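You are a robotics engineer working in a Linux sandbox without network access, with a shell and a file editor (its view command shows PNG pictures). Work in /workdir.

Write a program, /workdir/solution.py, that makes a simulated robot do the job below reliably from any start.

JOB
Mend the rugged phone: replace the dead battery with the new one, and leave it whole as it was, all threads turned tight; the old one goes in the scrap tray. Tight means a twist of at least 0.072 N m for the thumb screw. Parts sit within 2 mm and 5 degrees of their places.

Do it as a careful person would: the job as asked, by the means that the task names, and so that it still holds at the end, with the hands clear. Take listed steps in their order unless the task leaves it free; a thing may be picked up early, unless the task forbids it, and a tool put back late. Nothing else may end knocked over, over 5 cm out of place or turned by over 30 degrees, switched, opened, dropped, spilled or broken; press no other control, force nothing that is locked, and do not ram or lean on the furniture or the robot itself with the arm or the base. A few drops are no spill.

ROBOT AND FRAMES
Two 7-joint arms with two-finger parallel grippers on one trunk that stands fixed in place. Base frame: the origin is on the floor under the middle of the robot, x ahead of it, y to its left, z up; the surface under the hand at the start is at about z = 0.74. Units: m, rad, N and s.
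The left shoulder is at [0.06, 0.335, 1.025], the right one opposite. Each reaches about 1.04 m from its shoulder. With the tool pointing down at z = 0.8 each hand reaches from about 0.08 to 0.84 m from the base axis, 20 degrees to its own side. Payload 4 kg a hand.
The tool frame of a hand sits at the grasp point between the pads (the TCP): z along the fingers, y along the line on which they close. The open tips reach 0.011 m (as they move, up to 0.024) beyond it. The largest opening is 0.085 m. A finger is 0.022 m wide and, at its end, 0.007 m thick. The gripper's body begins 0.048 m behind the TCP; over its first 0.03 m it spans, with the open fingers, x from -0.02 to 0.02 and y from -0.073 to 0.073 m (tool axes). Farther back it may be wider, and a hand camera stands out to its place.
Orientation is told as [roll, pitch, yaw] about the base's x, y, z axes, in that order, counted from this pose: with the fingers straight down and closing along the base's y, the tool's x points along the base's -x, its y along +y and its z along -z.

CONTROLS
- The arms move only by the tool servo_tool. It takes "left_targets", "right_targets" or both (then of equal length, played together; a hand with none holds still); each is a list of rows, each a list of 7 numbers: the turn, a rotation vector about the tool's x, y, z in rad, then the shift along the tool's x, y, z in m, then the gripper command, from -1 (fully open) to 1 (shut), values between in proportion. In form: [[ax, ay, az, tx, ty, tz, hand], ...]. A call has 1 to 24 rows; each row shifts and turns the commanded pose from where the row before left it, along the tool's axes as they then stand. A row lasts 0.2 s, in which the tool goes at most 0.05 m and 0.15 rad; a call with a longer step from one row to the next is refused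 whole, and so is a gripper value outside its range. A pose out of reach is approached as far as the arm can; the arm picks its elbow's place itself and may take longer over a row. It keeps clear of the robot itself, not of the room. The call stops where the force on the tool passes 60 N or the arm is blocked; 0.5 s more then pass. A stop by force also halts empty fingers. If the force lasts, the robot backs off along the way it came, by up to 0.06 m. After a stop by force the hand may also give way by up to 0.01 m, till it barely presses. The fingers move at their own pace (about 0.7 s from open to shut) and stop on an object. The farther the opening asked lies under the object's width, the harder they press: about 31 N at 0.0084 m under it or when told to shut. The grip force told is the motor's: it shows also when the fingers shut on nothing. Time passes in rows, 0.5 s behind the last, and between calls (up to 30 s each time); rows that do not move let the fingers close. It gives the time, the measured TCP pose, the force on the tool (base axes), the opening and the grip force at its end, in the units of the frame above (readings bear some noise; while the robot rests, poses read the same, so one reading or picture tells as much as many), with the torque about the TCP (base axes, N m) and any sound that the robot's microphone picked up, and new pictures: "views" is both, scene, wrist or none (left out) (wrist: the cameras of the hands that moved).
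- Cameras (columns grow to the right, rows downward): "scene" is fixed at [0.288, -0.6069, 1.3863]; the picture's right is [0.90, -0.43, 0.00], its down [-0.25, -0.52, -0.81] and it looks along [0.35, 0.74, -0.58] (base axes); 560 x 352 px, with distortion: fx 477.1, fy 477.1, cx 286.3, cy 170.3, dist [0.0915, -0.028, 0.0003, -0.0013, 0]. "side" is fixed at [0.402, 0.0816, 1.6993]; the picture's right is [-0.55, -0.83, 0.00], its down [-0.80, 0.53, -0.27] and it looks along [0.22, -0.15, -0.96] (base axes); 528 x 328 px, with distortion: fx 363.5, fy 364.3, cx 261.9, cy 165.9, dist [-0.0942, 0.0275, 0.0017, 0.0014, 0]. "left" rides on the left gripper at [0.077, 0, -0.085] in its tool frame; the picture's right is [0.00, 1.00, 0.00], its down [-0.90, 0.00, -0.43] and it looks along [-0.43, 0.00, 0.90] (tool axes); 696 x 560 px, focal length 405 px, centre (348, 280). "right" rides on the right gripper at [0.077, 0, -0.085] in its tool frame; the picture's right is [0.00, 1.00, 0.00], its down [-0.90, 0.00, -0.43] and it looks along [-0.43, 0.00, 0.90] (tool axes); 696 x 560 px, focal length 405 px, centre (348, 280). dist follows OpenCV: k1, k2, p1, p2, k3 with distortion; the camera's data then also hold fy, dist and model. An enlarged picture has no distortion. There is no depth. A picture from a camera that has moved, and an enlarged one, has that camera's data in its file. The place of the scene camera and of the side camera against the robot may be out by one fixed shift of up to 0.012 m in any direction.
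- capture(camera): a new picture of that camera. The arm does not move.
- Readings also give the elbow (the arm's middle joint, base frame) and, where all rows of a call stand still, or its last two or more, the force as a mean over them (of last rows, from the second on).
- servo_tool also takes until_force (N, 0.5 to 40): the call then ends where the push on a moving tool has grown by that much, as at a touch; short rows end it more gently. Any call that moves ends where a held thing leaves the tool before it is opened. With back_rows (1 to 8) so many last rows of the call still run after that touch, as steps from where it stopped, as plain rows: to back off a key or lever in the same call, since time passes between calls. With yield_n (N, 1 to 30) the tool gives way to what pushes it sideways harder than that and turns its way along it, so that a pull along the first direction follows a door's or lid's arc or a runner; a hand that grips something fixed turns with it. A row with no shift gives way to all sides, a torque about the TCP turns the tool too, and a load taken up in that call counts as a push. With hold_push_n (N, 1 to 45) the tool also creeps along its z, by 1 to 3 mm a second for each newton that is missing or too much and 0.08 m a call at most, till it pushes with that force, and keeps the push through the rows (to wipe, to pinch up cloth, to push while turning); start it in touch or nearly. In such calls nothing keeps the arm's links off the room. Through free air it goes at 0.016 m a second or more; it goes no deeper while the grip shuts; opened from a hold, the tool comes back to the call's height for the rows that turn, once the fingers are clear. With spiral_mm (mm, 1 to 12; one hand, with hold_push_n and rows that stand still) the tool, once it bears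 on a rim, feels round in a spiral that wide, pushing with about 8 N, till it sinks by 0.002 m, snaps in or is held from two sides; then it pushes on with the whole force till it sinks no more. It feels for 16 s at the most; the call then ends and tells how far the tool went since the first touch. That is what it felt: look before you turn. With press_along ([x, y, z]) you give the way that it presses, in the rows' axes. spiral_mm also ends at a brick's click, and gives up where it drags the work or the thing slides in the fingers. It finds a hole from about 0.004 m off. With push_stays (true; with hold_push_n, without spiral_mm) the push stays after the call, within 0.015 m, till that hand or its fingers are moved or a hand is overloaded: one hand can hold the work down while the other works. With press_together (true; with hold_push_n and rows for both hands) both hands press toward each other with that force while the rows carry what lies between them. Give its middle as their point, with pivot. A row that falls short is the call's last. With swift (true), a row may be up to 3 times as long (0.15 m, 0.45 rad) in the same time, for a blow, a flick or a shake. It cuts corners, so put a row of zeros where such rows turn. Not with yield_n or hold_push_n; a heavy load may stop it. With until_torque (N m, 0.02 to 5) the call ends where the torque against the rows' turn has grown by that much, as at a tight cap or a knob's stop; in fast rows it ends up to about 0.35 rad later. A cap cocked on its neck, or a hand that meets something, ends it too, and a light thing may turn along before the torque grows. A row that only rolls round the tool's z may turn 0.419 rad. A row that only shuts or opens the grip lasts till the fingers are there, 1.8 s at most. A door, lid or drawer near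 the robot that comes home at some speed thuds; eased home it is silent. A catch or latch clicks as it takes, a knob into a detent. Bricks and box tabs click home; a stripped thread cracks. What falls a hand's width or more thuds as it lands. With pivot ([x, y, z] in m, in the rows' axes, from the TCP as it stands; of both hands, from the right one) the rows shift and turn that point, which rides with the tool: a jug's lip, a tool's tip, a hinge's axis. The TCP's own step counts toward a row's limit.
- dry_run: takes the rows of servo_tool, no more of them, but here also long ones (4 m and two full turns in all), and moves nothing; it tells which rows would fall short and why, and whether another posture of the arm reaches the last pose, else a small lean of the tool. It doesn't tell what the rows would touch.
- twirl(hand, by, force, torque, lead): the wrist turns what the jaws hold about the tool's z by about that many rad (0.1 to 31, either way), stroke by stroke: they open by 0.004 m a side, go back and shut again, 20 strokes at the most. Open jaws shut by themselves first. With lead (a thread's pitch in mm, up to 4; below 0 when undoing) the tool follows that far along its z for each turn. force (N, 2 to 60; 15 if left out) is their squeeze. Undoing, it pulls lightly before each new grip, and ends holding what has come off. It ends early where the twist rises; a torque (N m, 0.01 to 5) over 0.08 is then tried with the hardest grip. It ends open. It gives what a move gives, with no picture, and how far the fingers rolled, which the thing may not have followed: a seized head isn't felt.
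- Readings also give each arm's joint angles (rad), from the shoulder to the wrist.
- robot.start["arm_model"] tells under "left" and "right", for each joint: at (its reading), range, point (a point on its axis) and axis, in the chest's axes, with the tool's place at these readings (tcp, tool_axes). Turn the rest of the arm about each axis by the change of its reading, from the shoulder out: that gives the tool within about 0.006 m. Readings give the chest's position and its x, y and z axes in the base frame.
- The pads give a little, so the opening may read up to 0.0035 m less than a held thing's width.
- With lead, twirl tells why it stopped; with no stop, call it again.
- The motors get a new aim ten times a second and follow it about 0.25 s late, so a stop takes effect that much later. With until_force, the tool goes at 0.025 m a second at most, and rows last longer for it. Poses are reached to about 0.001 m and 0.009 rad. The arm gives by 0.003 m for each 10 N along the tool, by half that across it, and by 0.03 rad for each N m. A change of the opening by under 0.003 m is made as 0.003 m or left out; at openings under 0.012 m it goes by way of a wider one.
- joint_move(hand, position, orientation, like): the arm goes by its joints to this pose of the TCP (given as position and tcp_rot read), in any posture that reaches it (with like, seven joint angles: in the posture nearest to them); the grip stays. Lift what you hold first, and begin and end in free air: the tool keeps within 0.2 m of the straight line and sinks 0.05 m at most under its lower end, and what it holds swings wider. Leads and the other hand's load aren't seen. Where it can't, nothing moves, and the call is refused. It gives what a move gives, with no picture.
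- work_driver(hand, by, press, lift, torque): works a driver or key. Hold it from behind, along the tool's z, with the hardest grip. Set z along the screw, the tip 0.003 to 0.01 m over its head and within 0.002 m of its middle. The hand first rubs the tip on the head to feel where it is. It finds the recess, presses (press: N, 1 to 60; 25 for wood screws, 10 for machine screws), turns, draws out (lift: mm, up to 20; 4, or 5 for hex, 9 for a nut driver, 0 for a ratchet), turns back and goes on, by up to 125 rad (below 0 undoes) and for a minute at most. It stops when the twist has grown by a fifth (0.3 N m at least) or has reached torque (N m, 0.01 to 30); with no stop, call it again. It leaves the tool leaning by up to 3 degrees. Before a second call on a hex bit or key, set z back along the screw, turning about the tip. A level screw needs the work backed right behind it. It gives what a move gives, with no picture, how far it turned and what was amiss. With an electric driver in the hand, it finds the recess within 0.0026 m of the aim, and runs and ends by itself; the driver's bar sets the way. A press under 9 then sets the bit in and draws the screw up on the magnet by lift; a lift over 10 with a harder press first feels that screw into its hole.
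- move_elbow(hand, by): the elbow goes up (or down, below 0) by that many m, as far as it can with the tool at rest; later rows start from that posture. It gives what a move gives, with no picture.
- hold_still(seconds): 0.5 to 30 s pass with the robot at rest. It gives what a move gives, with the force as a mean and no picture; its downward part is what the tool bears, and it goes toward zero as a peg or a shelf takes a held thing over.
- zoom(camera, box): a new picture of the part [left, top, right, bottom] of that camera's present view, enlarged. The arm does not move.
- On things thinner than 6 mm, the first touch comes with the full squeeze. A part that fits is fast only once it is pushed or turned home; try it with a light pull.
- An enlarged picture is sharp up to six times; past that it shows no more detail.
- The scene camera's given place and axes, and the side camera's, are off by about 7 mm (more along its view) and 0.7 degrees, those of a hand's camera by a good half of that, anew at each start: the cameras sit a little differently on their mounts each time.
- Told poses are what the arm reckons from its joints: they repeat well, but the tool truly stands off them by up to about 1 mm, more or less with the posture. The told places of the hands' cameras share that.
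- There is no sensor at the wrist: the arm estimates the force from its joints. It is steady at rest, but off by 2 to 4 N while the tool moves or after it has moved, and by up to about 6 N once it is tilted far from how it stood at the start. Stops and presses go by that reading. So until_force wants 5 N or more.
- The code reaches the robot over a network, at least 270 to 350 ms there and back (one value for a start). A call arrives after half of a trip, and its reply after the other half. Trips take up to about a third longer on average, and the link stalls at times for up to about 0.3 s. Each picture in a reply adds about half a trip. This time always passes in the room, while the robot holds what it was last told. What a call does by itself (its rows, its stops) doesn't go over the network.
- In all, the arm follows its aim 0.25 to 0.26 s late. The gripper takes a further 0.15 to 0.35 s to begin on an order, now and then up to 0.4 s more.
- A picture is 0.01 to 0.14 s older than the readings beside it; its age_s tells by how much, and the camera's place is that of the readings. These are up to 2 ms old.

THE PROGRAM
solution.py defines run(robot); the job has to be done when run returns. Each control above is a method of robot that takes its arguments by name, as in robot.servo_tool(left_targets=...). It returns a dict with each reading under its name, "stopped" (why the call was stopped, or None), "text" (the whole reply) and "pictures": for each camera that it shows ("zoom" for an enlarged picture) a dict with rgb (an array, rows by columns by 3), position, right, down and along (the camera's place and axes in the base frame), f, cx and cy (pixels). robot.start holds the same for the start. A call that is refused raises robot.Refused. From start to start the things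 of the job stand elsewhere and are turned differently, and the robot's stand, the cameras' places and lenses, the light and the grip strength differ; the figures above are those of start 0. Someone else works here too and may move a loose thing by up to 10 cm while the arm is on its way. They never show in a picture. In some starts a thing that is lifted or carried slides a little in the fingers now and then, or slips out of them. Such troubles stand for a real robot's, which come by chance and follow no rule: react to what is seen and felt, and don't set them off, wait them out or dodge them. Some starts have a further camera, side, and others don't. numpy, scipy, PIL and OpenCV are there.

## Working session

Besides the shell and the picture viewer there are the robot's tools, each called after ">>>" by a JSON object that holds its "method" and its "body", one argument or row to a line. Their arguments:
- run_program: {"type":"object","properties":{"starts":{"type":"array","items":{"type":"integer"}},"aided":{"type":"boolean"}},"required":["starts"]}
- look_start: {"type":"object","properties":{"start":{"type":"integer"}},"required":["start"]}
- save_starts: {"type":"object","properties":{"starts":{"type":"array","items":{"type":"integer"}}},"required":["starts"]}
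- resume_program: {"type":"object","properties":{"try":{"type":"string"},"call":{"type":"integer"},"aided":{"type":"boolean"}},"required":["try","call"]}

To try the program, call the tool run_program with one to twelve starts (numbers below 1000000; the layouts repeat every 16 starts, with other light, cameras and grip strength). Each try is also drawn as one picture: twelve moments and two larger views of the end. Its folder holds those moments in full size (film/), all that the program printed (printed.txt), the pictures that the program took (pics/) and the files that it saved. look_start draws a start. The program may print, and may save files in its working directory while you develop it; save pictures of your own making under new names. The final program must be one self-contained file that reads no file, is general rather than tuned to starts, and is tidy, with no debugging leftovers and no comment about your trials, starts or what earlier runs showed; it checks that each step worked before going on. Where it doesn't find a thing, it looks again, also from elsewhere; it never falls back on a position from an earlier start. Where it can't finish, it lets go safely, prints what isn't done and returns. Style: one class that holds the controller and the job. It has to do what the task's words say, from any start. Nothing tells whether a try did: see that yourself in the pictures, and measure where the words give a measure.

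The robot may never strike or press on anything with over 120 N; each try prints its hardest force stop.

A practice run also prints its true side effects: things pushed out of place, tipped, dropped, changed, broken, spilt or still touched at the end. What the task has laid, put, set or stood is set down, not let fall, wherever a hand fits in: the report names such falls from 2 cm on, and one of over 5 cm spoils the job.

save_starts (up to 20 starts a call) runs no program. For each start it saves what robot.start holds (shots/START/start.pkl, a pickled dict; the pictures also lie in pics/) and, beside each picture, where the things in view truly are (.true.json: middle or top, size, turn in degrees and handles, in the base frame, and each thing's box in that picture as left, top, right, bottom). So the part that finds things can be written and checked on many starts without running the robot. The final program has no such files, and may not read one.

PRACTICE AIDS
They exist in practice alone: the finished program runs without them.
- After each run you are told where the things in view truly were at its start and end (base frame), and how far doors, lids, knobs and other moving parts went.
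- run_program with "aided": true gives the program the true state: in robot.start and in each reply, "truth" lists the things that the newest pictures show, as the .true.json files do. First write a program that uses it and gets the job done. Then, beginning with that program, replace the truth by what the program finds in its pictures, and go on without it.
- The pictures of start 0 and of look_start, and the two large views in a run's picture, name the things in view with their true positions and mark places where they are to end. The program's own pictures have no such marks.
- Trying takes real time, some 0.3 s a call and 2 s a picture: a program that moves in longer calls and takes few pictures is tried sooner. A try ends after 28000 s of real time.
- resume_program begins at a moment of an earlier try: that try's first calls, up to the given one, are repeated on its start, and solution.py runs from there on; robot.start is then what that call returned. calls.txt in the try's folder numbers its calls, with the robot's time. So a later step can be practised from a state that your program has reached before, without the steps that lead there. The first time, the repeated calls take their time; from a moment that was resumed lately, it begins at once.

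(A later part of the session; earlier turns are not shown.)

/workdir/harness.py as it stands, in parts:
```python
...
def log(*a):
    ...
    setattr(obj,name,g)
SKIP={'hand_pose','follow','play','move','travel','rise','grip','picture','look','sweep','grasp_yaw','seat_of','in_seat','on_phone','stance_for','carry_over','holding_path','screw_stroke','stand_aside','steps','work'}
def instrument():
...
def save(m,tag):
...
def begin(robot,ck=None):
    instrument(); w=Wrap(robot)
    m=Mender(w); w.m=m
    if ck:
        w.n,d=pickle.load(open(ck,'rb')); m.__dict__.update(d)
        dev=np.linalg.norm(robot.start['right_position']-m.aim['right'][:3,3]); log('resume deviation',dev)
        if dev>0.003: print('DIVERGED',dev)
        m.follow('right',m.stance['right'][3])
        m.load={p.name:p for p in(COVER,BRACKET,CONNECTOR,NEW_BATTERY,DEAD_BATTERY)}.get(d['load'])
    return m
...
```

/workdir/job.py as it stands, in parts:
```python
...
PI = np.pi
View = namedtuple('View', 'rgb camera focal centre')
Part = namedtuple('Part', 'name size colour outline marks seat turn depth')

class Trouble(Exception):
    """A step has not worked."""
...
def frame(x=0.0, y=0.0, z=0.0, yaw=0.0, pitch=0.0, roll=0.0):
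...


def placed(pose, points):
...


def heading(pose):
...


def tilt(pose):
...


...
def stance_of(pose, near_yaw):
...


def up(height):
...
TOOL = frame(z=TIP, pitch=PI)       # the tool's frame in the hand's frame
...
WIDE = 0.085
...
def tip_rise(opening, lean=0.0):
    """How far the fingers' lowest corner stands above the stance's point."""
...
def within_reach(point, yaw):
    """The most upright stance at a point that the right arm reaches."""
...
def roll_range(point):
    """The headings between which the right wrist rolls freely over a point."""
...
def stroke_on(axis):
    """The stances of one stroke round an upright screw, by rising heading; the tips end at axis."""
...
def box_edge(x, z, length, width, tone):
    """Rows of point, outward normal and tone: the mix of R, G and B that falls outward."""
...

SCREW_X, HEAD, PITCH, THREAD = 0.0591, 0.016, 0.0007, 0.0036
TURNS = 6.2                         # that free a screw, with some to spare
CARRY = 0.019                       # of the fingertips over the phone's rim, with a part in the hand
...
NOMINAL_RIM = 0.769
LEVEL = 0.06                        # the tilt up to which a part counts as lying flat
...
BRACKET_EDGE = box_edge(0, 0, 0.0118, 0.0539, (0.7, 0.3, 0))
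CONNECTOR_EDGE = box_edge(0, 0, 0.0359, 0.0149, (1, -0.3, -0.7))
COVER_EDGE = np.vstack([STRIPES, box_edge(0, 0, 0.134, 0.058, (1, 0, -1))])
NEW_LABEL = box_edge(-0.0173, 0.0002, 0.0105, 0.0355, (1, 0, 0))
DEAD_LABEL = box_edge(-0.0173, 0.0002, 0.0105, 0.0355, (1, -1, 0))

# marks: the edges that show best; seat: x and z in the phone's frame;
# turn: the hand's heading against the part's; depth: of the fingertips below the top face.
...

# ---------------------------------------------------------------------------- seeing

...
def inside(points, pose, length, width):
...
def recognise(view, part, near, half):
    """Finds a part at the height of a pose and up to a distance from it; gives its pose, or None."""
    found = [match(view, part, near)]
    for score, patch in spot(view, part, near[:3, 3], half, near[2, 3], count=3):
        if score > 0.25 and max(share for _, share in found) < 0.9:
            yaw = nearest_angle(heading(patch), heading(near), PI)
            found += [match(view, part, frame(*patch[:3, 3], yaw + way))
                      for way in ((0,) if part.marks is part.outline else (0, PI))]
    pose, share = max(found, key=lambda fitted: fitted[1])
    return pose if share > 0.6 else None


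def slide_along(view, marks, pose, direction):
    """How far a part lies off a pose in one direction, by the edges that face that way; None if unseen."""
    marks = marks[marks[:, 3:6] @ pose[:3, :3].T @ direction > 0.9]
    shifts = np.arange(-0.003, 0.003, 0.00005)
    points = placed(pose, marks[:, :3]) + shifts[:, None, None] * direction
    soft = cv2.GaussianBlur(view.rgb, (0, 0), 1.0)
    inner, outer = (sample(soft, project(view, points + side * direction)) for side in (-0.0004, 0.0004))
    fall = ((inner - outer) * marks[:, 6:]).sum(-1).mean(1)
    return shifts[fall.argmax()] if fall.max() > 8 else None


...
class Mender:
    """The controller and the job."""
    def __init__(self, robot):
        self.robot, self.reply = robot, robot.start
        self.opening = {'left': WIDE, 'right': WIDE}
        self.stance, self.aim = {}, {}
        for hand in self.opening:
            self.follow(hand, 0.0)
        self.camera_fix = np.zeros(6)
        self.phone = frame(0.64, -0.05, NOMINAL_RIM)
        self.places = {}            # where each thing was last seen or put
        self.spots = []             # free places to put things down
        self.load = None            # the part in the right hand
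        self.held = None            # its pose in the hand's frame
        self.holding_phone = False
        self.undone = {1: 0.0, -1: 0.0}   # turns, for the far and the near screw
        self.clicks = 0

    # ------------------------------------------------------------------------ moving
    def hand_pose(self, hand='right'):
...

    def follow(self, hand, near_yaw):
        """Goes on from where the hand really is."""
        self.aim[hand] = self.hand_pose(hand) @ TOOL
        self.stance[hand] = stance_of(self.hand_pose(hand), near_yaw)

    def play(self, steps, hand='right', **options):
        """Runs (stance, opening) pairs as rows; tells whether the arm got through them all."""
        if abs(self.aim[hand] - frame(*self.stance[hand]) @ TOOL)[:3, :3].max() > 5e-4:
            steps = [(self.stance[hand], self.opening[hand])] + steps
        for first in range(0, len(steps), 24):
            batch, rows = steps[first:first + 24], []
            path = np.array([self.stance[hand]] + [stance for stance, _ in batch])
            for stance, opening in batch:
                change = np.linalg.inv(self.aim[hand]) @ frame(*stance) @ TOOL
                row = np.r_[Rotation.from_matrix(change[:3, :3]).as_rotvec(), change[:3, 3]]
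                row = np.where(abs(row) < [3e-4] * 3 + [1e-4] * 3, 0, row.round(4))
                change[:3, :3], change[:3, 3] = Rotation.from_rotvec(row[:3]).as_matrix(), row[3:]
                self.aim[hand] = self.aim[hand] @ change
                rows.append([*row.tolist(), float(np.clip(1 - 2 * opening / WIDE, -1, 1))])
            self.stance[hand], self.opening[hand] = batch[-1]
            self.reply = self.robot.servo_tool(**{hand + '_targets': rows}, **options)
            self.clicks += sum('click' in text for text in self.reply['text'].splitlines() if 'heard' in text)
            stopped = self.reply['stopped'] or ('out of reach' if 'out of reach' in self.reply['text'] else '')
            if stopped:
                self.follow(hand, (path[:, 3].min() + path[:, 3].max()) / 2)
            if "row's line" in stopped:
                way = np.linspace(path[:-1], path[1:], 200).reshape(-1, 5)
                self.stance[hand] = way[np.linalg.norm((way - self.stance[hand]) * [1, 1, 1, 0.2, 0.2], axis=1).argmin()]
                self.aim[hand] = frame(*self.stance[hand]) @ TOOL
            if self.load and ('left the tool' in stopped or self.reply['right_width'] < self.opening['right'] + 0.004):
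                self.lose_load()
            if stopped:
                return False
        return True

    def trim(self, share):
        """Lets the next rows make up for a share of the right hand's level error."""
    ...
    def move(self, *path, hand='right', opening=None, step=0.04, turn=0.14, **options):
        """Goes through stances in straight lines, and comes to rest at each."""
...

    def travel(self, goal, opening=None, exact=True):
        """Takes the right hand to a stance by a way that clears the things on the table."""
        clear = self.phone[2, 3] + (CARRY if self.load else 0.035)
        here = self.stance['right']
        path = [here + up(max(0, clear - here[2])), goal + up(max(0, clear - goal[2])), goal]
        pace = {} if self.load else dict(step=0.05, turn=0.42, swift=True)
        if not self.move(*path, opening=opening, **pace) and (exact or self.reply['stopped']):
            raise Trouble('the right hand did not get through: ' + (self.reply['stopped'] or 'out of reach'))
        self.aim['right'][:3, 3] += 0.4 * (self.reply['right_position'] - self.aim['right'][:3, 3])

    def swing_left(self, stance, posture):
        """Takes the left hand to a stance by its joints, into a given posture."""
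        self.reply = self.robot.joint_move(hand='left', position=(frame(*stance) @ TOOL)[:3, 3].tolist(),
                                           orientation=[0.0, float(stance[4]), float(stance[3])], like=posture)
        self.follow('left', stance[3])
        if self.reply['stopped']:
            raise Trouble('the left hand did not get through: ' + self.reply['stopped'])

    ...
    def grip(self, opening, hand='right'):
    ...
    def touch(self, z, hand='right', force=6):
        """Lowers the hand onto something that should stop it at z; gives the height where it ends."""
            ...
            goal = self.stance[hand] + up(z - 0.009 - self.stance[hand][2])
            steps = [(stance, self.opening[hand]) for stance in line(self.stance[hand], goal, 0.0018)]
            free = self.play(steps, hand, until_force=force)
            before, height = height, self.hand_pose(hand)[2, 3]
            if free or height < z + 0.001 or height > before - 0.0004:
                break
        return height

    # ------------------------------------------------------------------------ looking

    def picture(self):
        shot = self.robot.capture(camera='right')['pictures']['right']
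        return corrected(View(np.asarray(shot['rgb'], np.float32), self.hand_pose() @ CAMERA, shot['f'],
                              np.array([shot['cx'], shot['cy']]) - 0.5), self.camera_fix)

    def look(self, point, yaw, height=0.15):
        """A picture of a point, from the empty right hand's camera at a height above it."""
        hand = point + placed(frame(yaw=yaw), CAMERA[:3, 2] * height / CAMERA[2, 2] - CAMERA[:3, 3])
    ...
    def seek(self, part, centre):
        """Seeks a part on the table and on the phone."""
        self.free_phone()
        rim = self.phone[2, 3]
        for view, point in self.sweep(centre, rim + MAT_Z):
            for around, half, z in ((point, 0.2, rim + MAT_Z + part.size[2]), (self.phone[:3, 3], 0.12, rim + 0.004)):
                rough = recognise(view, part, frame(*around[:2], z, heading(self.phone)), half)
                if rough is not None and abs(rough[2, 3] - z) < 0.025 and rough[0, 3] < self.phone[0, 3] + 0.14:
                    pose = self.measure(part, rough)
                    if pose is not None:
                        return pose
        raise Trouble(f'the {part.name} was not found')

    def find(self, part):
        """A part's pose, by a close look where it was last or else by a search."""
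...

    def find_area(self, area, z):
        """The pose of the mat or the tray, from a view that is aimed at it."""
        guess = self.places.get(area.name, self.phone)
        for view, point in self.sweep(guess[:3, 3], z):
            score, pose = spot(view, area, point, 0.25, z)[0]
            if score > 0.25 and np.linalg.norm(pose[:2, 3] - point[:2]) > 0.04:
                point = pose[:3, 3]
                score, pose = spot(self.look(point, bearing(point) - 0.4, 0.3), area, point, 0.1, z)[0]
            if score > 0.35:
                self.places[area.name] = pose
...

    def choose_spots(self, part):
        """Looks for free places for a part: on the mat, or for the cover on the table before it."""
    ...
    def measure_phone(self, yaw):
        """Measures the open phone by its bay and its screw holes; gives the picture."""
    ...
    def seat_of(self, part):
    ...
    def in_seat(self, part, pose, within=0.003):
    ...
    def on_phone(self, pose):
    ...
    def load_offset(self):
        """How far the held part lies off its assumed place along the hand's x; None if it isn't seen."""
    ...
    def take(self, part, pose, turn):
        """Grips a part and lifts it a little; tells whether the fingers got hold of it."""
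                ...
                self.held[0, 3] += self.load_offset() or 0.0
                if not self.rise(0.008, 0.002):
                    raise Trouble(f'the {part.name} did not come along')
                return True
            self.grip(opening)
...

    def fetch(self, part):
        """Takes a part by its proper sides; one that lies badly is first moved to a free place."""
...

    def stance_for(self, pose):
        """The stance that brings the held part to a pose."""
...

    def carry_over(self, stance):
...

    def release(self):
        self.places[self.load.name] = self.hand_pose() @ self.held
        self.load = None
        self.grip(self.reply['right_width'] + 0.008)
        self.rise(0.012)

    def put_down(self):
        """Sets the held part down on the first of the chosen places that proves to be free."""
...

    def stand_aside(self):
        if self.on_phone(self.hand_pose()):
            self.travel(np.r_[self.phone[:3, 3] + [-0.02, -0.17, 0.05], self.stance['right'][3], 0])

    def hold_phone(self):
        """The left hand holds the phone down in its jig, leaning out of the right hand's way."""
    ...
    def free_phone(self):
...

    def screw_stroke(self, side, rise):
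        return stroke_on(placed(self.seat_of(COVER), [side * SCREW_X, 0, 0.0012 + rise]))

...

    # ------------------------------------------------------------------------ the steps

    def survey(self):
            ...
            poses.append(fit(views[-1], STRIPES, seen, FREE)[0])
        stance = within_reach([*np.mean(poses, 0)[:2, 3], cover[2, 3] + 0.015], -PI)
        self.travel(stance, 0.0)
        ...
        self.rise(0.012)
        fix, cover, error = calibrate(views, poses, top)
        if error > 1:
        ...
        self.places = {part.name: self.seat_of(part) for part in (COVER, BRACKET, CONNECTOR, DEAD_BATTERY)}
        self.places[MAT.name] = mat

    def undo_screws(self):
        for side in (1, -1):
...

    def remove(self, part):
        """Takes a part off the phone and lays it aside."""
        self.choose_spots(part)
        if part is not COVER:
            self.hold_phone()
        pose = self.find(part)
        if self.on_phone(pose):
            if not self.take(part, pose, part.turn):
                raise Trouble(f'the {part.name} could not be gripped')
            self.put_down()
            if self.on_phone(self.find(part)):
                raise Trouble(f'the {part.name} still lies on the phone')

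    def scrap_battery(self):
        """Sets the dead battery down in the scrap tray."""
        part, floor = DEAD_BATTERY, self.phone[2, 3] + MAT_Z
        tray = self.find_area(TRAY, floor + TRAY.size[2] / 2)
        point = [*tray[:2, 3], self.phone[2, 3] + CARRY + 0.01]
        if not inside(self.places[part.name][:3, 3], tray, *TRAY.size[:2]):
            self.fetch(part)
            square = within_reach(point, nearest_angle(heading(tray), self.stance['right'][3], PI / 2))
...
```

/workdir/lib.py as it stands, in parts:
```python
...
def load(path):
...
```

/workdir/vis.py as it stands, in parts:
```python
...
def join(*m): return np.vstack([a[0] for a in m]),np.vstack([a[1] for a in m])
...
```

```bash
cd /workdir; cp job.py job_v1.py; python - <<'E'
s=open('job.py').read()
def rep(a,b,n=1):
    global s
    assert s.count(a)>=1,a
    if n==1: assert s.count(a)==1,a
    s=s.replace(a,b)
def between(a,b,new):
    global s
    i=s.index(a); j=s.index(b,i) if b else len(s)
    s=s[:i]+new+s[j:]
rep("'name size colour outline marks seat turn depth'","'name size colour outline marks seat turn depth entry'")
between("# marks: the edges","# ---------------------------------------------------------------------------- seeing",'''# marks: the edges that show best; seat: x and z in the phone's frame; turn: the hand's heading against the
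# part's; depth: of the fingertips below the top face; entry: the height over the seat where it can first catch.
COVER = Part('cover', (0.134, 0.058, 0.0109), 'orange', COVER_EDGE, COVER_EDGE, (0, 0.0053), -PI, 0.0045, 0.0063)
BRACKET = Part('bracket', (0.012, 0.054, 0.005), 'white', BRACKET_EDGE, BRACKET_EDGE,
               (-0.012, -0.0005), -1.5 * PI, 0.0042, 0.0058)
CONNECTOR = Part('connector', (0.036, 0.015, 0.008), 'warm', CONNECTOR_EDGE, CONNECTOR_EDGE,
                 (0.0281, -0.0005), -PI, 0.0043, 0.004)
NEW_BATTERY = Part('new battery', (0.054, 0.045, 0.007), 'green',
                   np.vstack([NEW_LABEL, box_edge(0, 0, 0.054, 0.045, (-0.3, 1, -0.5))]), NEW_LABEL,
                   (-0.008, -0.0056), -0.5 * PI, 0.0045, 0.013)
DEAD_BATTERY = NEW_BATTERY._replace(
    name='dead battery', colour='grey', marks=DEAD_LABEL,
    outline=np.vstack([DEAD_LABEL, DEAD_LABEL, box_edge(0, 0, 0.054, 0.045, (-0.7, 0, -0.3))]))
TRAY = Part('scrap tray', (0.11, 0.13, 0.026), 'red', *[None] * 6)
MAT = Part('mat', (0.216, 0.216, 0.004), 'blue', *[None] * 6)
CLIPS = (BRACKET.name, CONNECTOR.name)
SEARCH = 0.00065 * np.array([(0, 0), (0, -1), (0, 1), (-1, 0), (1, 0), (-1, -1), (1, 1), (1, -1), (-1, 1), (0, 0),
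                             (0, -2), (0, 2), (-2, 0), (2, 0), (-1, -2), (1, 2), (1, -2), (-1, 2)])


''')
rep("SCREW_X, HEAD, PITCH, THREAD = 0.0591, 0.016, 0.0007, 0.0036\nTURNS = 6.2                         # that free a screw, with some to spare",
"SCREW_X, HEAD, HEAD_HEIGHT, PITCH = 0.0591, 0.016, 0.009, 0.0007\nTHREAD, TURNS = 0.0035, 6.2         # how far a freed screw stands out; the turns that free it, with some to spare\nTIGHT = 0.1                         # the twist at which a screw is taken to be tight")
rep("""                      for way in ((0,) if part.marks is part.outline else (0, PI))]""","""                      for way in ((0,) if part.marks is part.outline else np.arange(4) * PI / 2)]""")
rep("np.arange(-0.003, 0.003, 0.00005)","np.arange(-0.0045, 0.0045, 0.00005)")
rep("            self.follow(hand, 0.0)\n","            self.follow(hand)\n")
between("    def follow(self","    def play",'''    def follow(self, hand):
        """Goes on from where the hand really is."""
        pose = self.hand_pose(hand)
        self.aim[hand] = pose @ TOOL
        self.stance[hand] = stance_of(pose, np.mean(roll_range(pose[:3, 3])) if hand == 'right' else 1.0)

''')
rep("self.follow(hand, (path[:, 3].min() + path[:, 3].max()) / 2)","self.follow(hand)")
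rep("self.follow('left', stance[3])","self.follow('left')")
rep("""            self.clicks += sum('click' in text for text in self.reply['text'].splitlines() if 'heard' in text)
""","""            self.snapped |= any(text.startswith('heard') and 'snap' in text for text in self.reply['text'].splitlines())
""")
rep("""        self.clicks = 0
""","""        self.head_top = {}          # of each screw when it is tight
        self.snapped = False
""")
rep("""    # ------------------------------------------------------------------------ looking
""",'''    def feel(self, point, yaw=-PI, push=False):
        """The height at which the shut fingertips meet something near a point."""
        stance = within_reach(point + [0, 0, 0.012], yaw)
        lowest = tip_rise(0, stance[4])
        self.travel(stance + up(-0.005 - lowest), 0.0, clear=point[2] + 0.012)
        self.touch(point[2] - lowest)
        if push:
            self.push()
        top = self.hand_pose()[2, 3] + lowest
        self.rise(0.01)
        return top

    def push(self):
        """Pushes down firmly on what the right hand touches, and eases off again."""
        self.move(self.stance['right'] + up(-0.02), step=0.002, until_force=32)
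        self.rise(self.hand_pose()[2, 3] - self.stance['right'][2])

    # ------------------------------------------------------------------------ looking
''')
rep("""    def travel(self, goal, opening=None, exact=True):
        \"\"\"Takes the right hand to a stance by a way that clears the things on the table.\"\"\"
        clear = self.phone[2, 3] + (CARRY if self.load else 0.035)
""","""    def travel(self, goal, opening=None, exact=True):
        \"\"\"Takes the right hand to a stance by a way that clears the things on the table.\"\"\"
        clear = self.phone[2, 3] + (CARRY if self.load else 0.035)
""")
rep(", 0.0, clear=point[2] + 0.012)",", 0.0)")
rep("""                if not self.rise(0.008, 0.002):
""","""                if not self.rise(0.008, 0.002):
                    self.release()
""")
between("    def fetch(self","    def stance_for",'''    def shift(self, part):
        """Takes a part by whichever sides can be gripped, and lays it on a free place."""
        turns = [part.turn] if part is COVER else [part.turn, part.turn + PI / 2]
        slopes = [abs((self.places[part.name] @ frame(yaw=turn))[2, 1]) for turn in turns]
        if slopes[0] > slopes[-1] + LEVEL:
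            turns.reverse()
        if not any(self.take(part, self.find(part), turn) for turn in turns):
            raise Trouble(f'the {part.name} could not be gripped')
        self.put_down()

    def fetch(self, part):
        """Takes a part by its proper sides; one that lies badly is first moved to a free place."""
        pose = self.find(part)
        for _ in range(3):
            if tilt(pose) < LEVEL:
                if self.take(part, pose, part.turn):
                    if not self.on_phone(pose):
                        self.spots = [pose[:3, 3] - [0, 0, part.size[2]]] + self.spots
                    return
                missed, pose = pose, self.find(part)
                if np.linalg.norm(pose[:2, 3] - missed[:2, 3]) > 0.003:
                    continue
            self.choose_spots(part)
            self.shift(part)
            pose = self.find(part)
        raise Trouble(f'the {part.name} could not be gripped')

''')
rep("""    def release(self):
        self.places[self.load.name] = self.hand_pose() @ self.held
        self.load = None
        self.grip(self.reply['right_width'] + 0.008)
""","""    def release(self):
        if self.load:
            self.places[self.load.name], self.load = self.hand_pose() @ self.held, None
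        self.grip(min(WIDE, self.reply['right_width'] + 0.008))
""")
rep("""    def stand_aside(self):
""",'''    def insert(self, part):
        """Lowers the held part into its seat, and tries round about it where it meets an edge."""
        self.carry_over(self.stance_for(self.seat_of(part)))
        for number, offset in enumerate(SEARCH):
            stance = self.stance_for(self.seat_of(part) @ frame(*offset))
            self.move(stance + up(part.entry + 0.002), step=0.004)
            self.trim(0.6)
            if number % 3 == 0:
                slid = self.load_offset()
                if slid is None or abs(slid) > 0.0005:
                    raise Trouble(f'the {part.name} has slid in the fingers')
            if self.touch(stance[2]) < stance[2] + 0.0022:
                if part.name in CLIPS:
                    self.push()
                if part.name not in CLIPS or self.snapped or self.hand_pose()[2, 3] < stance[2] + 0.0007:
                    return
            self.trim(0.3)
        raise Trouble(f'the {part.name} did not go into its place')

    def stand_aside(self):
''')
between("    def screw_stroke","    # ------------------------------------------------------------------------ the steps",'''    def screw_stroke(self, side):
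        rise = np.clip(self.undone[side] * PITCH, 0, THREAD)
        return stroke_on(placed(self.seat_of(COVER), [side * SCREW_X, 0, 0.0012 + rise]))

    def feel_screw(self, side):
        return self.feel(placed(self.seat_of(COVER), [side * SCREW_X, 0, HEAD_HEIGHT]))

    def reach_screw(self, side):
        stances = self.screw_stroke(side)
        middle = stances[len(stances) // 2]
        self.travel(middle + up(0.014), 0.028)
        if not self.move(middle, step=0.004, until_force=8) and self.stance['right'][2] > middle[2] + 0.002:
            raise Trouble('the fingers met something beside a screw')

    def turn_screw(self, side, way, press=0.0, **options):
        """One stroke: goes back with open fingers, grips and turns; tells whether the screw went along freely."""
        stances = self.screw_stroke(side)[::way]
        start, here = stances[0][3], self.stance['right'][3]
        back = [stance for stance in stances[::-1] if min(here, start) < stance[3] < max(here, start)]
        back = back[::2 if stances[0][4] else 1] + [stances[0]] * 2
        self.play([(stance, 0.028) for stance in back] + [(stances[0], 0.010)], swift=True)
        if abs(self.reply['right_width'] - HEAD) > 0.003:
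            raise Trouble('the fingers missed a screw')
        steps = [(stance + up(PITCH * (stance[3] - start) / (2 * PI) - press), 0.010) for stance in stances[1:]]
        through = self.play(steps + [(steps[-1][0], 0.028)], **options)
        self.undone[side] += (self.stance['right'][3] - start) / (2 * PI)
        if not through:
            self.grip(0.028)
        return through

    def undo_screw(self, side):
        """Undoes a screw until it stands loose in the cover."""
        if side not in self.head_top:
            self.head_top[side] = self.feel_screw(side)
        self.reach_screw(side)
        while self.undone[side] < TURNS:
            if not self.turn_screw(side, 1):
                raise Trouble('a screw could not be turned')
        self.undone[side] = (self.feel_screw(side) - self.head_top[side]) / PITCH
        if self.undone[side] * PITCH < THREAD - 0.0007:
            raise Trouble('a screw has not come free')

    def tighten_screw(self, side):
        """Runs a screw in until the twist stops two strokes in a row, and feels that its head is down."""
        self.undone[side] = (self.feel_screw(side) - self.head_top[side]) / PITCH
        if not -2 < self.undone[side] < 8:
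            raise Trouble('a screw does not stand in the cover')
        self.reach_screw(side)
        stops = 0
        for _ in range(40):
            before = self.undone[side]
            free = self.turn_screw(side, -1, 0.001 if before > 3 else 0.0, until_torque=TIGHT)
            stops = 0 if free else stops + 1 if before - self.undone[side] < 0.2 else 1
            if stops == 2 or self.undone[side] < -3:
                break
        if self.feel_screw(side) > self.head_top[side] + 0.0005 or stops < 2:
            raise Trouble('a screw is not tight')

''')
between("        stance = within_reach([*np.mean(poses, 0)","        fix, cover, error = calibrate","""        top = self.feel(np.r_[np.mean(poses, 0)[:2, 3], NOMINAL_RIM + COVER.seat[1]])
""")
rep("""        self.places[MAT.name] = mat
""","""        self.places[MAT.name], self.places[NEW_BATTERY.name] = mat, frame(*mat[:2, 3], np.nan)
""")
between("    def undo_screws(self):","    def scrap_battery",'''    def remove(self, part):
        """Takes a part off the phone and lays it aside."""
        if np.isnan(self.places[part.name][2, 3]):
            self.find(part)
        if self.on_phone(self.places[part.name]):
            self.choose_spots(part)
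            if part.name in CLIPS and self.in_seat(part, self.places[part.name]):
                self.hold_phone()
            self.shift(part)
            if self.on_phone(self.find(part)):
                raise Trouble(f'the {part.name} still lies on the phone')

''')
rep("""        tray = self.find_area(TRAY, floor + TRAY.size[2] / 2)
""","""        self.free_phone()
        tray = self.find_area(TRAY, floor + TRAY.size[2] / 2)
""")
rep("""        if not inside(self.places[part.name][:3, 3], tray, *TRAY.size[:2]):
""","""        if np.isnan(self.places[part.name][2, 3]):
            self.find(part)
        if not inside(self.places[part.name][:3, 3], tray, *TRAY.size[:2]):
""")
s+='''
    def install(self, part):
        """Puts a part in its place in the phone, and presses a clip till it snaps."""
        if part is not COVER or not self.on_phone(self.places[part.name]):
            self.measure_phone(part.turn)
        if part.name in CLIPS and self.in_seat(part, self.places[part.name]):
            self.hold_phone()
        self.fetch(part)
        self.snapped = False
        self.insert(part)
        self.release()
        self.free_phone()
        top = self.seat_of(part)[:3, 3]
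        if part.name in CLIPS and not self.snapped:
            if self.feel(top, part.turn, push=True) > top[2] + 0.0007 and not self.snapped:
                raise Trouble(f'the {part.name} has not snapped home')
        pose = self.find(part)
        if not self.in_seat(part, pose, 0.002):
            raise Trouble(f'the {part.name} does not sit in its place')
        if part is COVER:
            self.phone = frame(*pose[:2, 3], self.phone[2, 3], heading(pose))

    def clear_hands(self):
        self.free_phone()
        self.travel(np.r_[self.phone[:3, 3] + [-0.15, -0.15, 0.2], -0.5 * PI, 0], WIDE, exact=False)

    def attempt(self, step, *arguments):
        """Does a step; after trouble it lets go safely and tries again. Tells whether it is done."""
        for _ in range(5):
            try:
                step(*arguments)
                return True
            except (Trouble, self.robot.Refused) as trouble:
                print(f'Trouble: {trouble}.')
                self.let_go()
        return False

    def let_go(self):
        """Frees the right hand: what it holds is set down first."""
        for action in (self.put_down, self.release) if self.load else (self.release,):
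            try:
                self.follow('right')
                return action()
            except (Trouble, self.robot.Refused) as trouble:
                print(f'Trouble: {trouble}.')

    def steps(self):
        screws = {'far': 1, 'near': -1}
        return [('find the phone', self.survey),
                *[(f'undo the {name} screw', self.undo_screw, side) for name, side in screws.items()],
                *[(f'take off the {part.name}', self.remove, part) for part in (COVER, BRACKET, CONNECTOR)],
                ('scrap the dead battery', self.scrap_battery),
                *[(f'put in the {part.name}', self.install, part) for part in (NEW_BATTERY, CONNECTOR, BRACKET, COVER)],
                *[(f'tighten the {name} screw', self.tighten_screw, side) for name, side in screws.items()]]

    def work(self):
        steps = self.steps()
        while steps and self.attempt(*steps[0][1:]):
            steps.pop(0)
        self.attempt(self.clear_hands)
        print('Not done: ' + ', '.join(step[0] for step in steps) + '.' if steps else 'The phone is mended.')


def run(robot):
    Mender(robot).work()
'''
open('job.py','w').write(s)
h=open('harness.py').read()
h=h.replace("m.follow('right',m.stance['right'][3])","m.follow('right')")
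h=h.replace("'steps','work'}","'steps','work','trim','attempt'}")
h+='''
def full(robot,ck=None,first=0,last=99):
    m=begin(robot,ck)
    import builtins
    job.print=lambda *a:(builtins.print(m.reply['clock'],*a),log('!!!',*a))
    steps=m.steps()
    for i,st in enumerate(steps):
        if i<first or i>last: continue
        log('#### STEP',i,st[0],m.reply['clock'])
        if not m.attempt(*st[1:]): print('FAILED',st[0]); break
        save(m,str(i))
    else: print('ALL DONE')
    m.attempt(m.clear_hands)
    return m
'''
open('harness.py','w').write(h)
E
cat > solution.py <<'E'
import sys; sys.path.insert(0,'/workdir')
import harness
def run(robot): harness.full(robot)
E
python -c "import job" && python -m pyflakes job.py 2>/dev/null
```

```text
(no output)
```

```bash
cd /workdir; cat > ed.py <<'E'
class Ed:
    def __init__(s,f='/workdir/job.py'): s.f=f; s.s=open(f).read()
    def rep(s,a,b):
        assert s.s.count(a)==1,(s.s.count(a),a); s.s=s.s.replace(a,b)
    def between(s,a,b,new):
        i=s.s.index(a); j=s.s.index(b,i) if b else len(s.s); s.s=s.s[:i]+new+s.s[j:]
    def save(s): compile(s.s,s.f,'exec'); open(s.f,'w').write(s.s)
E
python - <<'E'
from ed import Ed
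e=Ed()
e.rep("""        lowest = tip_rise(0, stance[4])
        self.travel(stance + up(-0.005 - lowest), 0.0)
""","""        stance[:3] -= 0.008 * np.sign(stance[4]) * frame(yaw=yaw)[:3, 0]
        lowest = tip_rise(0, stance[4])
        self.travel(stance + up(-0.005 - lowest), 0.0)
""")
e.rep("self.feel(np.r_[np.mean(poses, 0)[:2, 3], NOMINAL_RIM + COVER.seat[1]])","self.feel(np.mean(poses, 0)[:3, 3])")
e.between("    def screw_stroke","    def reach_screw",'''    def screw_point(self, side, height):
        """A point on a screw's axis, at a height above the underside of its head."""
        return placed(self.seat_of(COVER), [side * SCREW_X, 0, height + np.clip(self.undone[side] * PITCH, 0, THREAD)])

    def screw_stroke(self, side):
        return stroke_on(self.screw_point(side, 0.0012))

    def feel_screw(self, side):
        return self.feel(self.screw_point(side, HEAD_HEIGHT))

''')
e.rep("""    def find_area(self""",'''    def place_of(self, part):
        """Where a part was last seen or put; one that has been lost is sought."""
        return self.find(part) if np.isnan(self.places[part.name][2, 3]) else self.places[part.name]

    def find_area(self''')
e.rep("""        if np.isnan(self.places[part.name][2, 3]):
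            self.find(part)
        if self.on_phone(self.places[part.name]):
""","""        if self.on_phone(self.place_of(part)):
""")
e.rep("""        if np.isnan(self.places[part.name][2, 3]):
            self.find(part)
        if not inside(self.places[part.name][:3, 3], tray""","""        if not inside(self.place_of(part)[:3, 3], tray""")
e.rep("""        if part is not COVER or not self.on_phone(self.places[part.name]):
            self.measure_phone(part.turn)
        if part.name in CLIPS and self.in_seat(part, self.places[part.name]):
            self.hold_phone()
""","""        if not self.on_phone(self.place_of(part)):
            self.measure_phone(part.turn)
        elif part.name in CLIPS and self.in_seat(part, self.places[part.name]):
            self.hold_phone()
""")
e.save()
h=Ed('/workdir/harness.py'); h.rep("'trim','attempt'}","'trim','attempt','place_of','screw_point'}"); h.save()
E
```

```text
(no output)
```

>>> {"method": "run_program", "body": {
  "starts": [1,4],
  "aided": true
}}

```text
start 1: the program ran to its end; ended at 868 s after 332 calls; force stops 0; side effects: none; picture: runs/033_start1/film.png
truly, at the start (base frame, m): new battery middle [0.627, -0.194, 0.747], turned -125.0 degrees; back cover middle [0.619, -0.02, 0.769], turned -90.0 degrees; thumb screw middle [0.56, -0.02, 0.775], turned -90.0 degrees; thumb screw middle [0.678, -0.02, 0.775], turned -90.0 degrees; fix scrap top [0.618, 0.17, 0.744], turned -90.0 degrees; scrap tray middle [0.618, 0.17, 0.755], turned -90.0 degrees; rugged phone middle [0.628, -0.02, 0.762], turned -90.0 degrees; leaflet middle [0.846, -0.051, 0.873], turned -84.0 degrees
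truly, at the end (base frame, m): new battery middle [0.611, -0.021, 0.76], turned -90.0 degrees; back cover middle [0.62, -0.02, 0.769], turned -90.0 degrees; thumb screw middle [0.56, -0.021, 0.778], turned -15.0 degrees; thumb screw middle [0.678, -0.02, 0.776], turned -34.0 degrees; dead battery middle [0.624, 0.172, 0.747], turned -138.0 degrees; fix scrap top [0.618, 0.17, 0.744], turned -90.0 degrees; rugged phone middle [0.628, -0.02, 0.762], turned -90.0 degrees; scrap tray middle [0.618, 0.17, 0.755], turned -90.0 degrees; leaflet middle [0.846, -0.051, 0.873], turned -84.0 degrees
288.6 Trouble: the cover slipped out of the fingers.
705.5 Trouble: a screw is not tight.
750.8 Trouble: a screw is not tight.
787.8 Trouble: a screw is not tight.
824.6 Trouble: a screw is not tight.
861.7 Trouble: a screw is not tight.
FAILED tighten the far screw

start 4: the program ran to its end; ended at 1078 s after 378 calls; force stops 0; side effects: none; picture: runs/033_start4/film.png
truly, at the start (base frame, m): new battery middle [0.747, -0.286, 0.747], turned -65.0 degrees; back cover middle [0.719, -0.07, 0.769], turned -90.0 degrees; thumb screw middle [0.66, -0.07, 0.775], turned -90.0 degrees; thumb screw middle [0.778, -0.07, 0.775], turned -90.0 degrees; fix scrap top [0.718, 0.12, 0.744], turned -90.0 degrees; rugged phone middle [0.728, -0.07, 0.762], turned -90.0 degrees; scrap tray middle [0.718, 0.12, 0.755], turned -90.0 degrees
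truly, at the end (base frame, m): new battery middle [0.711, -0.069, 0.76], turned -91.0 degrees; back cover middle [0.72, -0.069, 0.769], turned -90.0 degrees; thumb screw middle [0.66, -0.069, 0.775], turned 11.0 degrees; thumb screw middle [0.778, -0.07, 0.775], turned -26.0 degrees; fix scrap top [0.718, 0.12, 0.744], turned -90.0 degrees; rugged phone middle [0.728, -0.07, 0.762], turned -90.0 degrees; scrap tray middle [0.718, 0.12, 0.755], turned -90.0 degrees
930.7 Trouble: a screw is not tight.
966.3 Trouble: a screw is not tight.
1017.0 Trouble: a screw is not tight.
ALL DONE
```

```bash
cd /workdir; grep "#### STEP" runs/033_start1/log.txt | cut -c1-60; awk '/#### STEP 11/,0' runs/033_start1/log.txt | grep -v "^  >" | cut -c1-250 | sed -e 's/ (right hand)//' | head -70
```

```text
#### STEP 0 find the phone 0.0
#### STEP 1 undo the far screw 43.5
#### STEP 2 undo the near screw 157.9
#### STEP 3 take off the cover 266.3
#### STEP 4 take off the bracket 340.2
#### STEP 5 take off the connector 390.2
#### STEP 6 scrap the dead battery 426.7
#### STEP 7 put in the new battery 479.5
#### STEP 8 put in the connector 524.4
#### STEP 9 put in the bracket 562.5
#### STEP 10 put in the cover 601.5
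#### STEP 11 tighten the far screw 635.6
#### STEP 11 tighten the far screw 635.6
      [241] r5  t=638.3 p=[0.679, -0.0208, 0.819] e=[ 0.1 -0.2  0.6] r=[0.007, 0.002, -3.142] F=[-0.3, -0.5, 0.7] Tz=-0.03 w=0.0 g=25.3   
      [242] r9 {'until_force': 6} t=640.7 p=[0.6792, -0.0208, 0.8114] e=[ 0.3 -0.2  9. ] r=[0.007, 0.0, -3.142] F=[-1.6, -1.4, 0.9] Tz=0.17 w=0.0 g=24.8  row 8: FORCE; the commanded pose now lies on the row's line, as far along as the to
    touch(0.7874) = 0.7874
      [243] r4  t=642.4 p=[0.6787, -0.0207, 0.8213] e=[-0.2 -0.1 -0.1] r=[0.007, 0.002, -3.142] F=[-0.4, -0.1, -0.9] Tz=-0.07 w=0.0 g=24.5   
    feel([ 0.6789 -0.0206  0.7874]) = 0.7874
    feel_screw(1) = 0.7874
      [244] r7  t=644.9 p=[0.6786, -0.0206, 0.8169] e=[-0.3 -0.  -0.6] r=[0.005, -0.002, -2.492] F=[-1.0, -0.5, 0.7] Tz=-0.16 w=0.028 g=0.0   
      [245] r5 {'until_force': 8} t=646.8 p=[0.6786, -0.0203, 0.8034] e=[-0.3  0.2 -0.1] r=[0.005, -0.002, -2.492] F=[-0.3, -0.6, 0.1] Tz=-0.02 w=0.028 g=0.1   
      [246] r9  t=651.4 p=[0.6789, -0.0204, 0.8035] e=[0.  0.1 0. ] r=[0.0, 0.0, 0.305] F=[-0.4, -2.0, 0.3] Tz=-0.1 w=0.0157 g=17.0   
      [247] r15 {'until_torque': 0.1} t=653.4 p=[0.6789, -0.0207, 0.8034] e=[ 0.  -0.2  1.4] r=[-0.003, 0.002, -0.646] F=[-1.5, -1.5, -0.2] Tz=-0.06 w=0.0157 g=17.0  row 4: the torque grew by the amount asked; the commanded pose is now t
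      [248] r2  t=655.1 p=[0.6789, -0.0207, 0.8033] e=[ 0.   0.  -0.1] r=[-0.003, 0.002, -0.644] F=[-1.7, -1.4, -0.9] Tz=-0.06 w=0.0285 g=0.1   
    turn_screw(1, -1, 0.0010) = False
      [249] r5  t=658.2 p=[0.679, -0.0206, 0.803] e=[ 0.   0.  -0.4] r=[0.002, 0.002, 0.312] F=[-1.7, 0.8, -0.7] Tz=0.0 w=0.0152 g=16.7   
      [250] r15 {'until_torque': 0.1} t=661.8 p=[0.6788, -0.0207, 0.8027] e=[-0.2 -0.1  0.9] r=[-0.004, 0.0, -2.366] F=[0.8, 1.1, 1.1] Tz=0.01 w=0.0152 g=19.5  row 8: the torque grew by the amount asked; the commanded pose is now the mea
      [251] r2  t=663.2 p=[0.6787, -0.0208, 0.8026] e=[-0.1 -0.1 -0.1] r=[-0.004, 0.0, -2.366] F=[-0.1, 0.5, 1.0] Tz=0.0 w=0.0285 g=0.1   
    turn_screw(1, -1, 0.0010) = False
      [252] r9  t=668.5 p=[0.6788, -0.0205, 0.8034] e=[-0.1  0.1  0.3] r=[-0.002, 0.002, 0.309] F=[-0.7, -1.9, -1.3] Tz=0.06 w=0.0157 g=17.1   
      [253] r15 {'until_torque': 0.1} t=676.1 p=[0.6789, -0.0204, 0.8008] e=[-0.   0.2 -0.7] r=[0.002, 0.0, 1.007] F=[-0.4, -1.2, -1.0] Tz=-0.02 w=0.028 g=0.1   
    turn_screw(1, -1, 0.0010) = True
      [254] r16  t=684.3 p=[0.6789, -0.0207, 0.8028] e=[-0.  -0.1  0.3] r=[-0.002, 0.0, 0.304] F=[-0.5, -0.3, -0.6] Tz=0.02 w=0.0152 g=16.9   
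      [255] r15 {'until_torque': 0.1} t=687.1 p=[0.679, -0.0206, 0.8015] e=[ 0.1 -0.   0.6] r=[-0.004, -0.002, -1.691] F=[-0.8, -0.5, 0.2] Tz=0.0 w=0.0152 g=16.7  row 6: the torque grew by the amount asked; the commanded pose is now the 
      [256] r2  t=689.2 p=[0.679, -0.0208, 0.8006] e=[ 0.  -0.2 -0.9] r=[-0.004, -0.002, -1.691] F=[-1.2, -0.3, 0.5] Tz=0.03 w=0.0285 g=0.0   
    turn_screw(1, -1, 0.0010) = False
      [257] r8  t=693.4 p=[0.6786, -0.0206, 0.8014] e=[-0.4 -0.  -0.9] r=[0.007, -0.002, 0.302] F=[-2.0, -1.0, 0.0] Tz=-0.16 w=0.0157 g=17.1   
      [258] r15 {'until_torque': 0.1} t=694.8 p=[0.6786, -0.0199, 0.8013] e=[-0.4  0.7  0.6] r=[0.006, 0.0, 0.113] F=[-0.4, 0.3, -1.0] Tz=-0.04 w=0.0157 g=17.3  row 2: the torque grew by the amount asked; the commanded pose is now the me
      [259] r2  t=696.6 p=[0.6786, -0.0202, 0.8012] e=[ 0.  -0.4 -0.1] r=[0.006, 0.0, 0.113] F=[0.0, -1.2, -0.8] Tz=-0.06 w=0.0285 g=0.0   
    turn_screw(1, -1, 0.0010) = False
      [260] r13  t=701.3 p=[0.6786, -0.0213, 0.8176] e=[-0.3 -0.7  0.6] r=[-0.002, -0.002, 3.14] F=[-0.8, -0.3, 0.7] Tz=-0.18 w=0.0 g=22.7   
      [261] r9 {'until_force': 6} t=703.8 p=[0.6792, -0.0209, 0.8101] e=[ 0.3 -0.3  9.1] r=[-0.002, -0.002, 3.14] F=[-1.0, -1.8, 1.1] Tz=-0.01 w=0.0 g=22.8  row 7: FORCE; the commanded pose now lies on the row's line, as far along as the
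    touch(0.7860) = 0.7861
      [262] r4  t=705.5 p=[0.6787, -0.0212, 0.82] e=[-0.2 -0.6 -0.1] r=[-0.002, 0.0, 3.14] F=[-0.8, -0.6, -0.2] Tz=-0.08 w=0.0 g=23.1   
    feel([ 0.6789 -0.0206  0.786 ]) = 0.7861
    feel_screw(1) = 0.7861
!!! Trouble: a screw is not tight.
      [263] r2  t=707.2 p=[0.6786, -0.0212, 0.8197] e=[-0.1  0.  -0.3] r=[-0.002, -0.002, 3.141] F=[-0.8, -0.6, -0.2] Tz=-0.06 w=0.008 g=0.1   
      [264] r5  t=709.0 p=[0.6787, -0.0212, 0.8326] e=[0.  0.  0.6] r=[-0.002, 0.0, 3.14] F=[0.3, 2.2, 0.2] Tz=-0.17 w=0.008 g=0.0   
      [265] r4  t=710.7 p=[0.6793, -0.0204, 0.8172] e=[0.4 0.2 0.2] r=[-0.002, -0.002, 3.141] F=[0.8, 0.1, -1.0] Tz=-0.02 w=0.0 g=26.5   
      [266] r9 {'until_force': 6} t=713.0 p=[0.6789, -0.0203, 0.8102] e=[-0.1  0.2  9.1] r=[-0.002, -0.002, 3.141] F=[-0.5, -0.2, 1.7] Tz=0.12 w=0.0 g=21.8  row 7: FORCE; the commanded pose now lies on the row's line, as far along as the
    touch(0.7860) = 0.7862
      [267] r4  t=714.7 p=[0.679, -0.0205, 0.8197] e=[ 0.1  0.1 -0.5] r=[-0.002, -0.002, 3.14] F=[-0.1, 0.2, -0.5] Tz=-0.1 w=0.0 g=25.8   
    feel([ 0.6789 -0.0206  0.786 ]) = 0.7862
    feel_screw(1) = 0.7862
      [268] r7  t=717.1 p=[0.679, -0.0206, 0.8166] e=[ 0.1 -0.   0.3] r=[0.002, -0.002, -2.489] F=[-1.0, -0.5, -0.2] Tz=0.03 w=0.028 g=0.0   
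      [269] r5 {'until_force': 8} t=719.1 p=[0.679, -0.021, 0.8015] e=[ 0.  -0.4 -0.8] r=[0.002, -0.002, -2.491] F=[0.2, -0.6, -0.5] Tz=-0.18 w=0.028 g=0.0   
      [270] r9  t=723.4 p=[0.6791, -0.0201, 0.8024] e=[0.1 0.5 0.1] r=[0.0, -0.002, 0.309] F=[-0.7, 0.0, 0.0] Tz=-0.12 w=0.0152 g=17.1   
      [271] r15 {'until_torque': 0.1} t=725.0 p=[0.6792, -0.0203, 0.8024] e=[0.2 0.3 1.7] r=[0.0, 0.002, -0.108] F=[-1.1, -1.0, 0.5] Tz=0.12 w=0.0152 g=17.1  row 2: the torque grew by the amount asked; the commanded pose is now the measu
      [272] r1  t=726.4 p=[0.6792, -0.0203, 0.8023] e=[ 0.   0.  -0.1] r=[0.0, 0.002, -0.108] F=[-1.1, -0.8, 0.0] Tz=0.12 w=0.0285 g=0.1   
    turn_screw(1, -1, 0.0010) = False
      [273] r4  t=728.9 p=[0.6786, -0.0205, 0.8019] e=[-0.4  0.1 -0.4] r=[0.002, 0.002, 0.302] F=[-0.7, -2.7, 0.2] Tz=0.03 w=0.0152 g=16.7   
      [274] r15 {'until_torque': 0.1} t=732.2 p=[0.6788, -0.0204, 0.8016] e=[-0.2  0.2  0.9] r=[-0.004, 0.0, -2.15] F=[-1.2, -1.3, 0.8] Tz=0.03 w=0.0152 g=16.8  row 7: the torque grew by the amount asked; the commanded pose is now the me
      [275] r2  t=733.5 p=[0.6787, -0.0204, 0.8014] e=[-0.1  0.  -0.2] r=[-0.004, 0.0, -2.15] F=[-1.5, -1.4, 0.0] Tz=0.01 w=0.0285 g=0.0   
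    turn_screw(1, -1, 0.0010) = False
      [276] r9  t=738.3 p=[0.6789, -0.0206, 0.8021] e=[-0.1 -0.1  0.1] r=[0.002, 0.004, 0.304] F=[-1.6, 0.7, -0.4] Tz=-0.1 w=0.0157 g=16.2   
      [277] r15 {'until_torque': 0.1} t=740.2 p=[0.679, -0.0206, 0.8016] e=[ 0.  -0.1  0.2] r=[0.002, 0.004, -0.248] F=[-1.7, 0.5, -0.8] Tz=0.02 w=0.0157 g=16.8  row 2: the torque grew by the amount asked; the commanded pose is now the m
      [278] r2  t=742.3 p=[0.6787, -0.0208, 0.8006] e=[-0.3 -0.2 -1. ] r=[0.002, 0.004, -0.248] F=[-0.1, -0.3, -1.4] Tz=0.02 w=0.0285 g=0.0   
    turn_screw(1, -1, 0.0000) = False
      [279] r12  t=746.7 p=[0.6786, -0.0209, 0.8167] e=[-0.4 -0.3 -0. ] r=[-0.002, 0.002, -3.14] F=[-0.5, -0.5, 0.6] Tz=-0.06 w=0.0 g=25.8   
      [280] r9 {'until_force': 6} t=749.1 p=[0.6786, -0.0206, 0.8098] e=[-0.2  0.   9.1] r=[-0.002, 0.0, -3.14] F=[-0.2, -1.0, 0.4] Tz=0.04 w=0.0 g=25.8  row 7: FORCE; the commanded pose now lies on the row's line, as far along as the to
    touch(0.7857) = 0.7858
      [281] r4  t=750.8 p=[0.6786, -0.0208, 0.8201] e=[-0.3 -0.2  0.3] r=[-0.002, 0.002, -3.14] F=[-1.5, -1.8, 0.5] Tz=-0.07 w=0.0 g=24.9   
    feel([ 0.6789 -0.0206  0.7857]) = 0.7858
    feel_screw(1) = 0.7858
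!!! Trouble: a screw is not tight.
      [282] r2  t=752.8 p=[0.6785, -0.0208, 0.8198] e=[-0.1  0.  -0.3] r=[-0.002, 0.002, -3.14] F=[-1.5, -1.8, 0.5] Tz=-0.06 w=0.008 g=0.0   
      [283] r5  t=754.6 p=[0.6784, -0.0205, 0.8318] e=[-0.2  0.3 -0.3] r=[-0.002, 0.002, -3.138] F=[-0.1, 1.2, -1.2] Tz=-0.13 w=0.008 g=0.0   
      [284] r4  t=756.4 p=[0.6789, -0.0205, 0.816] e=[-0.1  0.1 -0.7] r=[-0.002, 0.002, -3.14] F=[0.0, -0.1, -0.5] Tz=-0.11 w=0.0 g=25.7   
      [285] r9 {'until_force': 6} t=758.8 p=[0.679, -0.0207, 0.8098] e=[ 0.1 -0.1  9.1] r=[0.0, 0.0, -3.14] F=[-0.8, -0.1, 0.5] Tz=0.03 w=0.0 g=25.9  row 8: FORCE; the commanded pose now lies on the row's line, as far along as the tool g
    touch(0.7857) = 0.7858
      [286] r4  t=760.5 p=[0.6791, -0.0206, 0.8199] e=[ 0.2 -0.   0.1] r=[-0.002, 0.002, -3.14] F=[-1.2, -1.6, -0.8] Tz=0.1 w=0.0 g=25.7   
```

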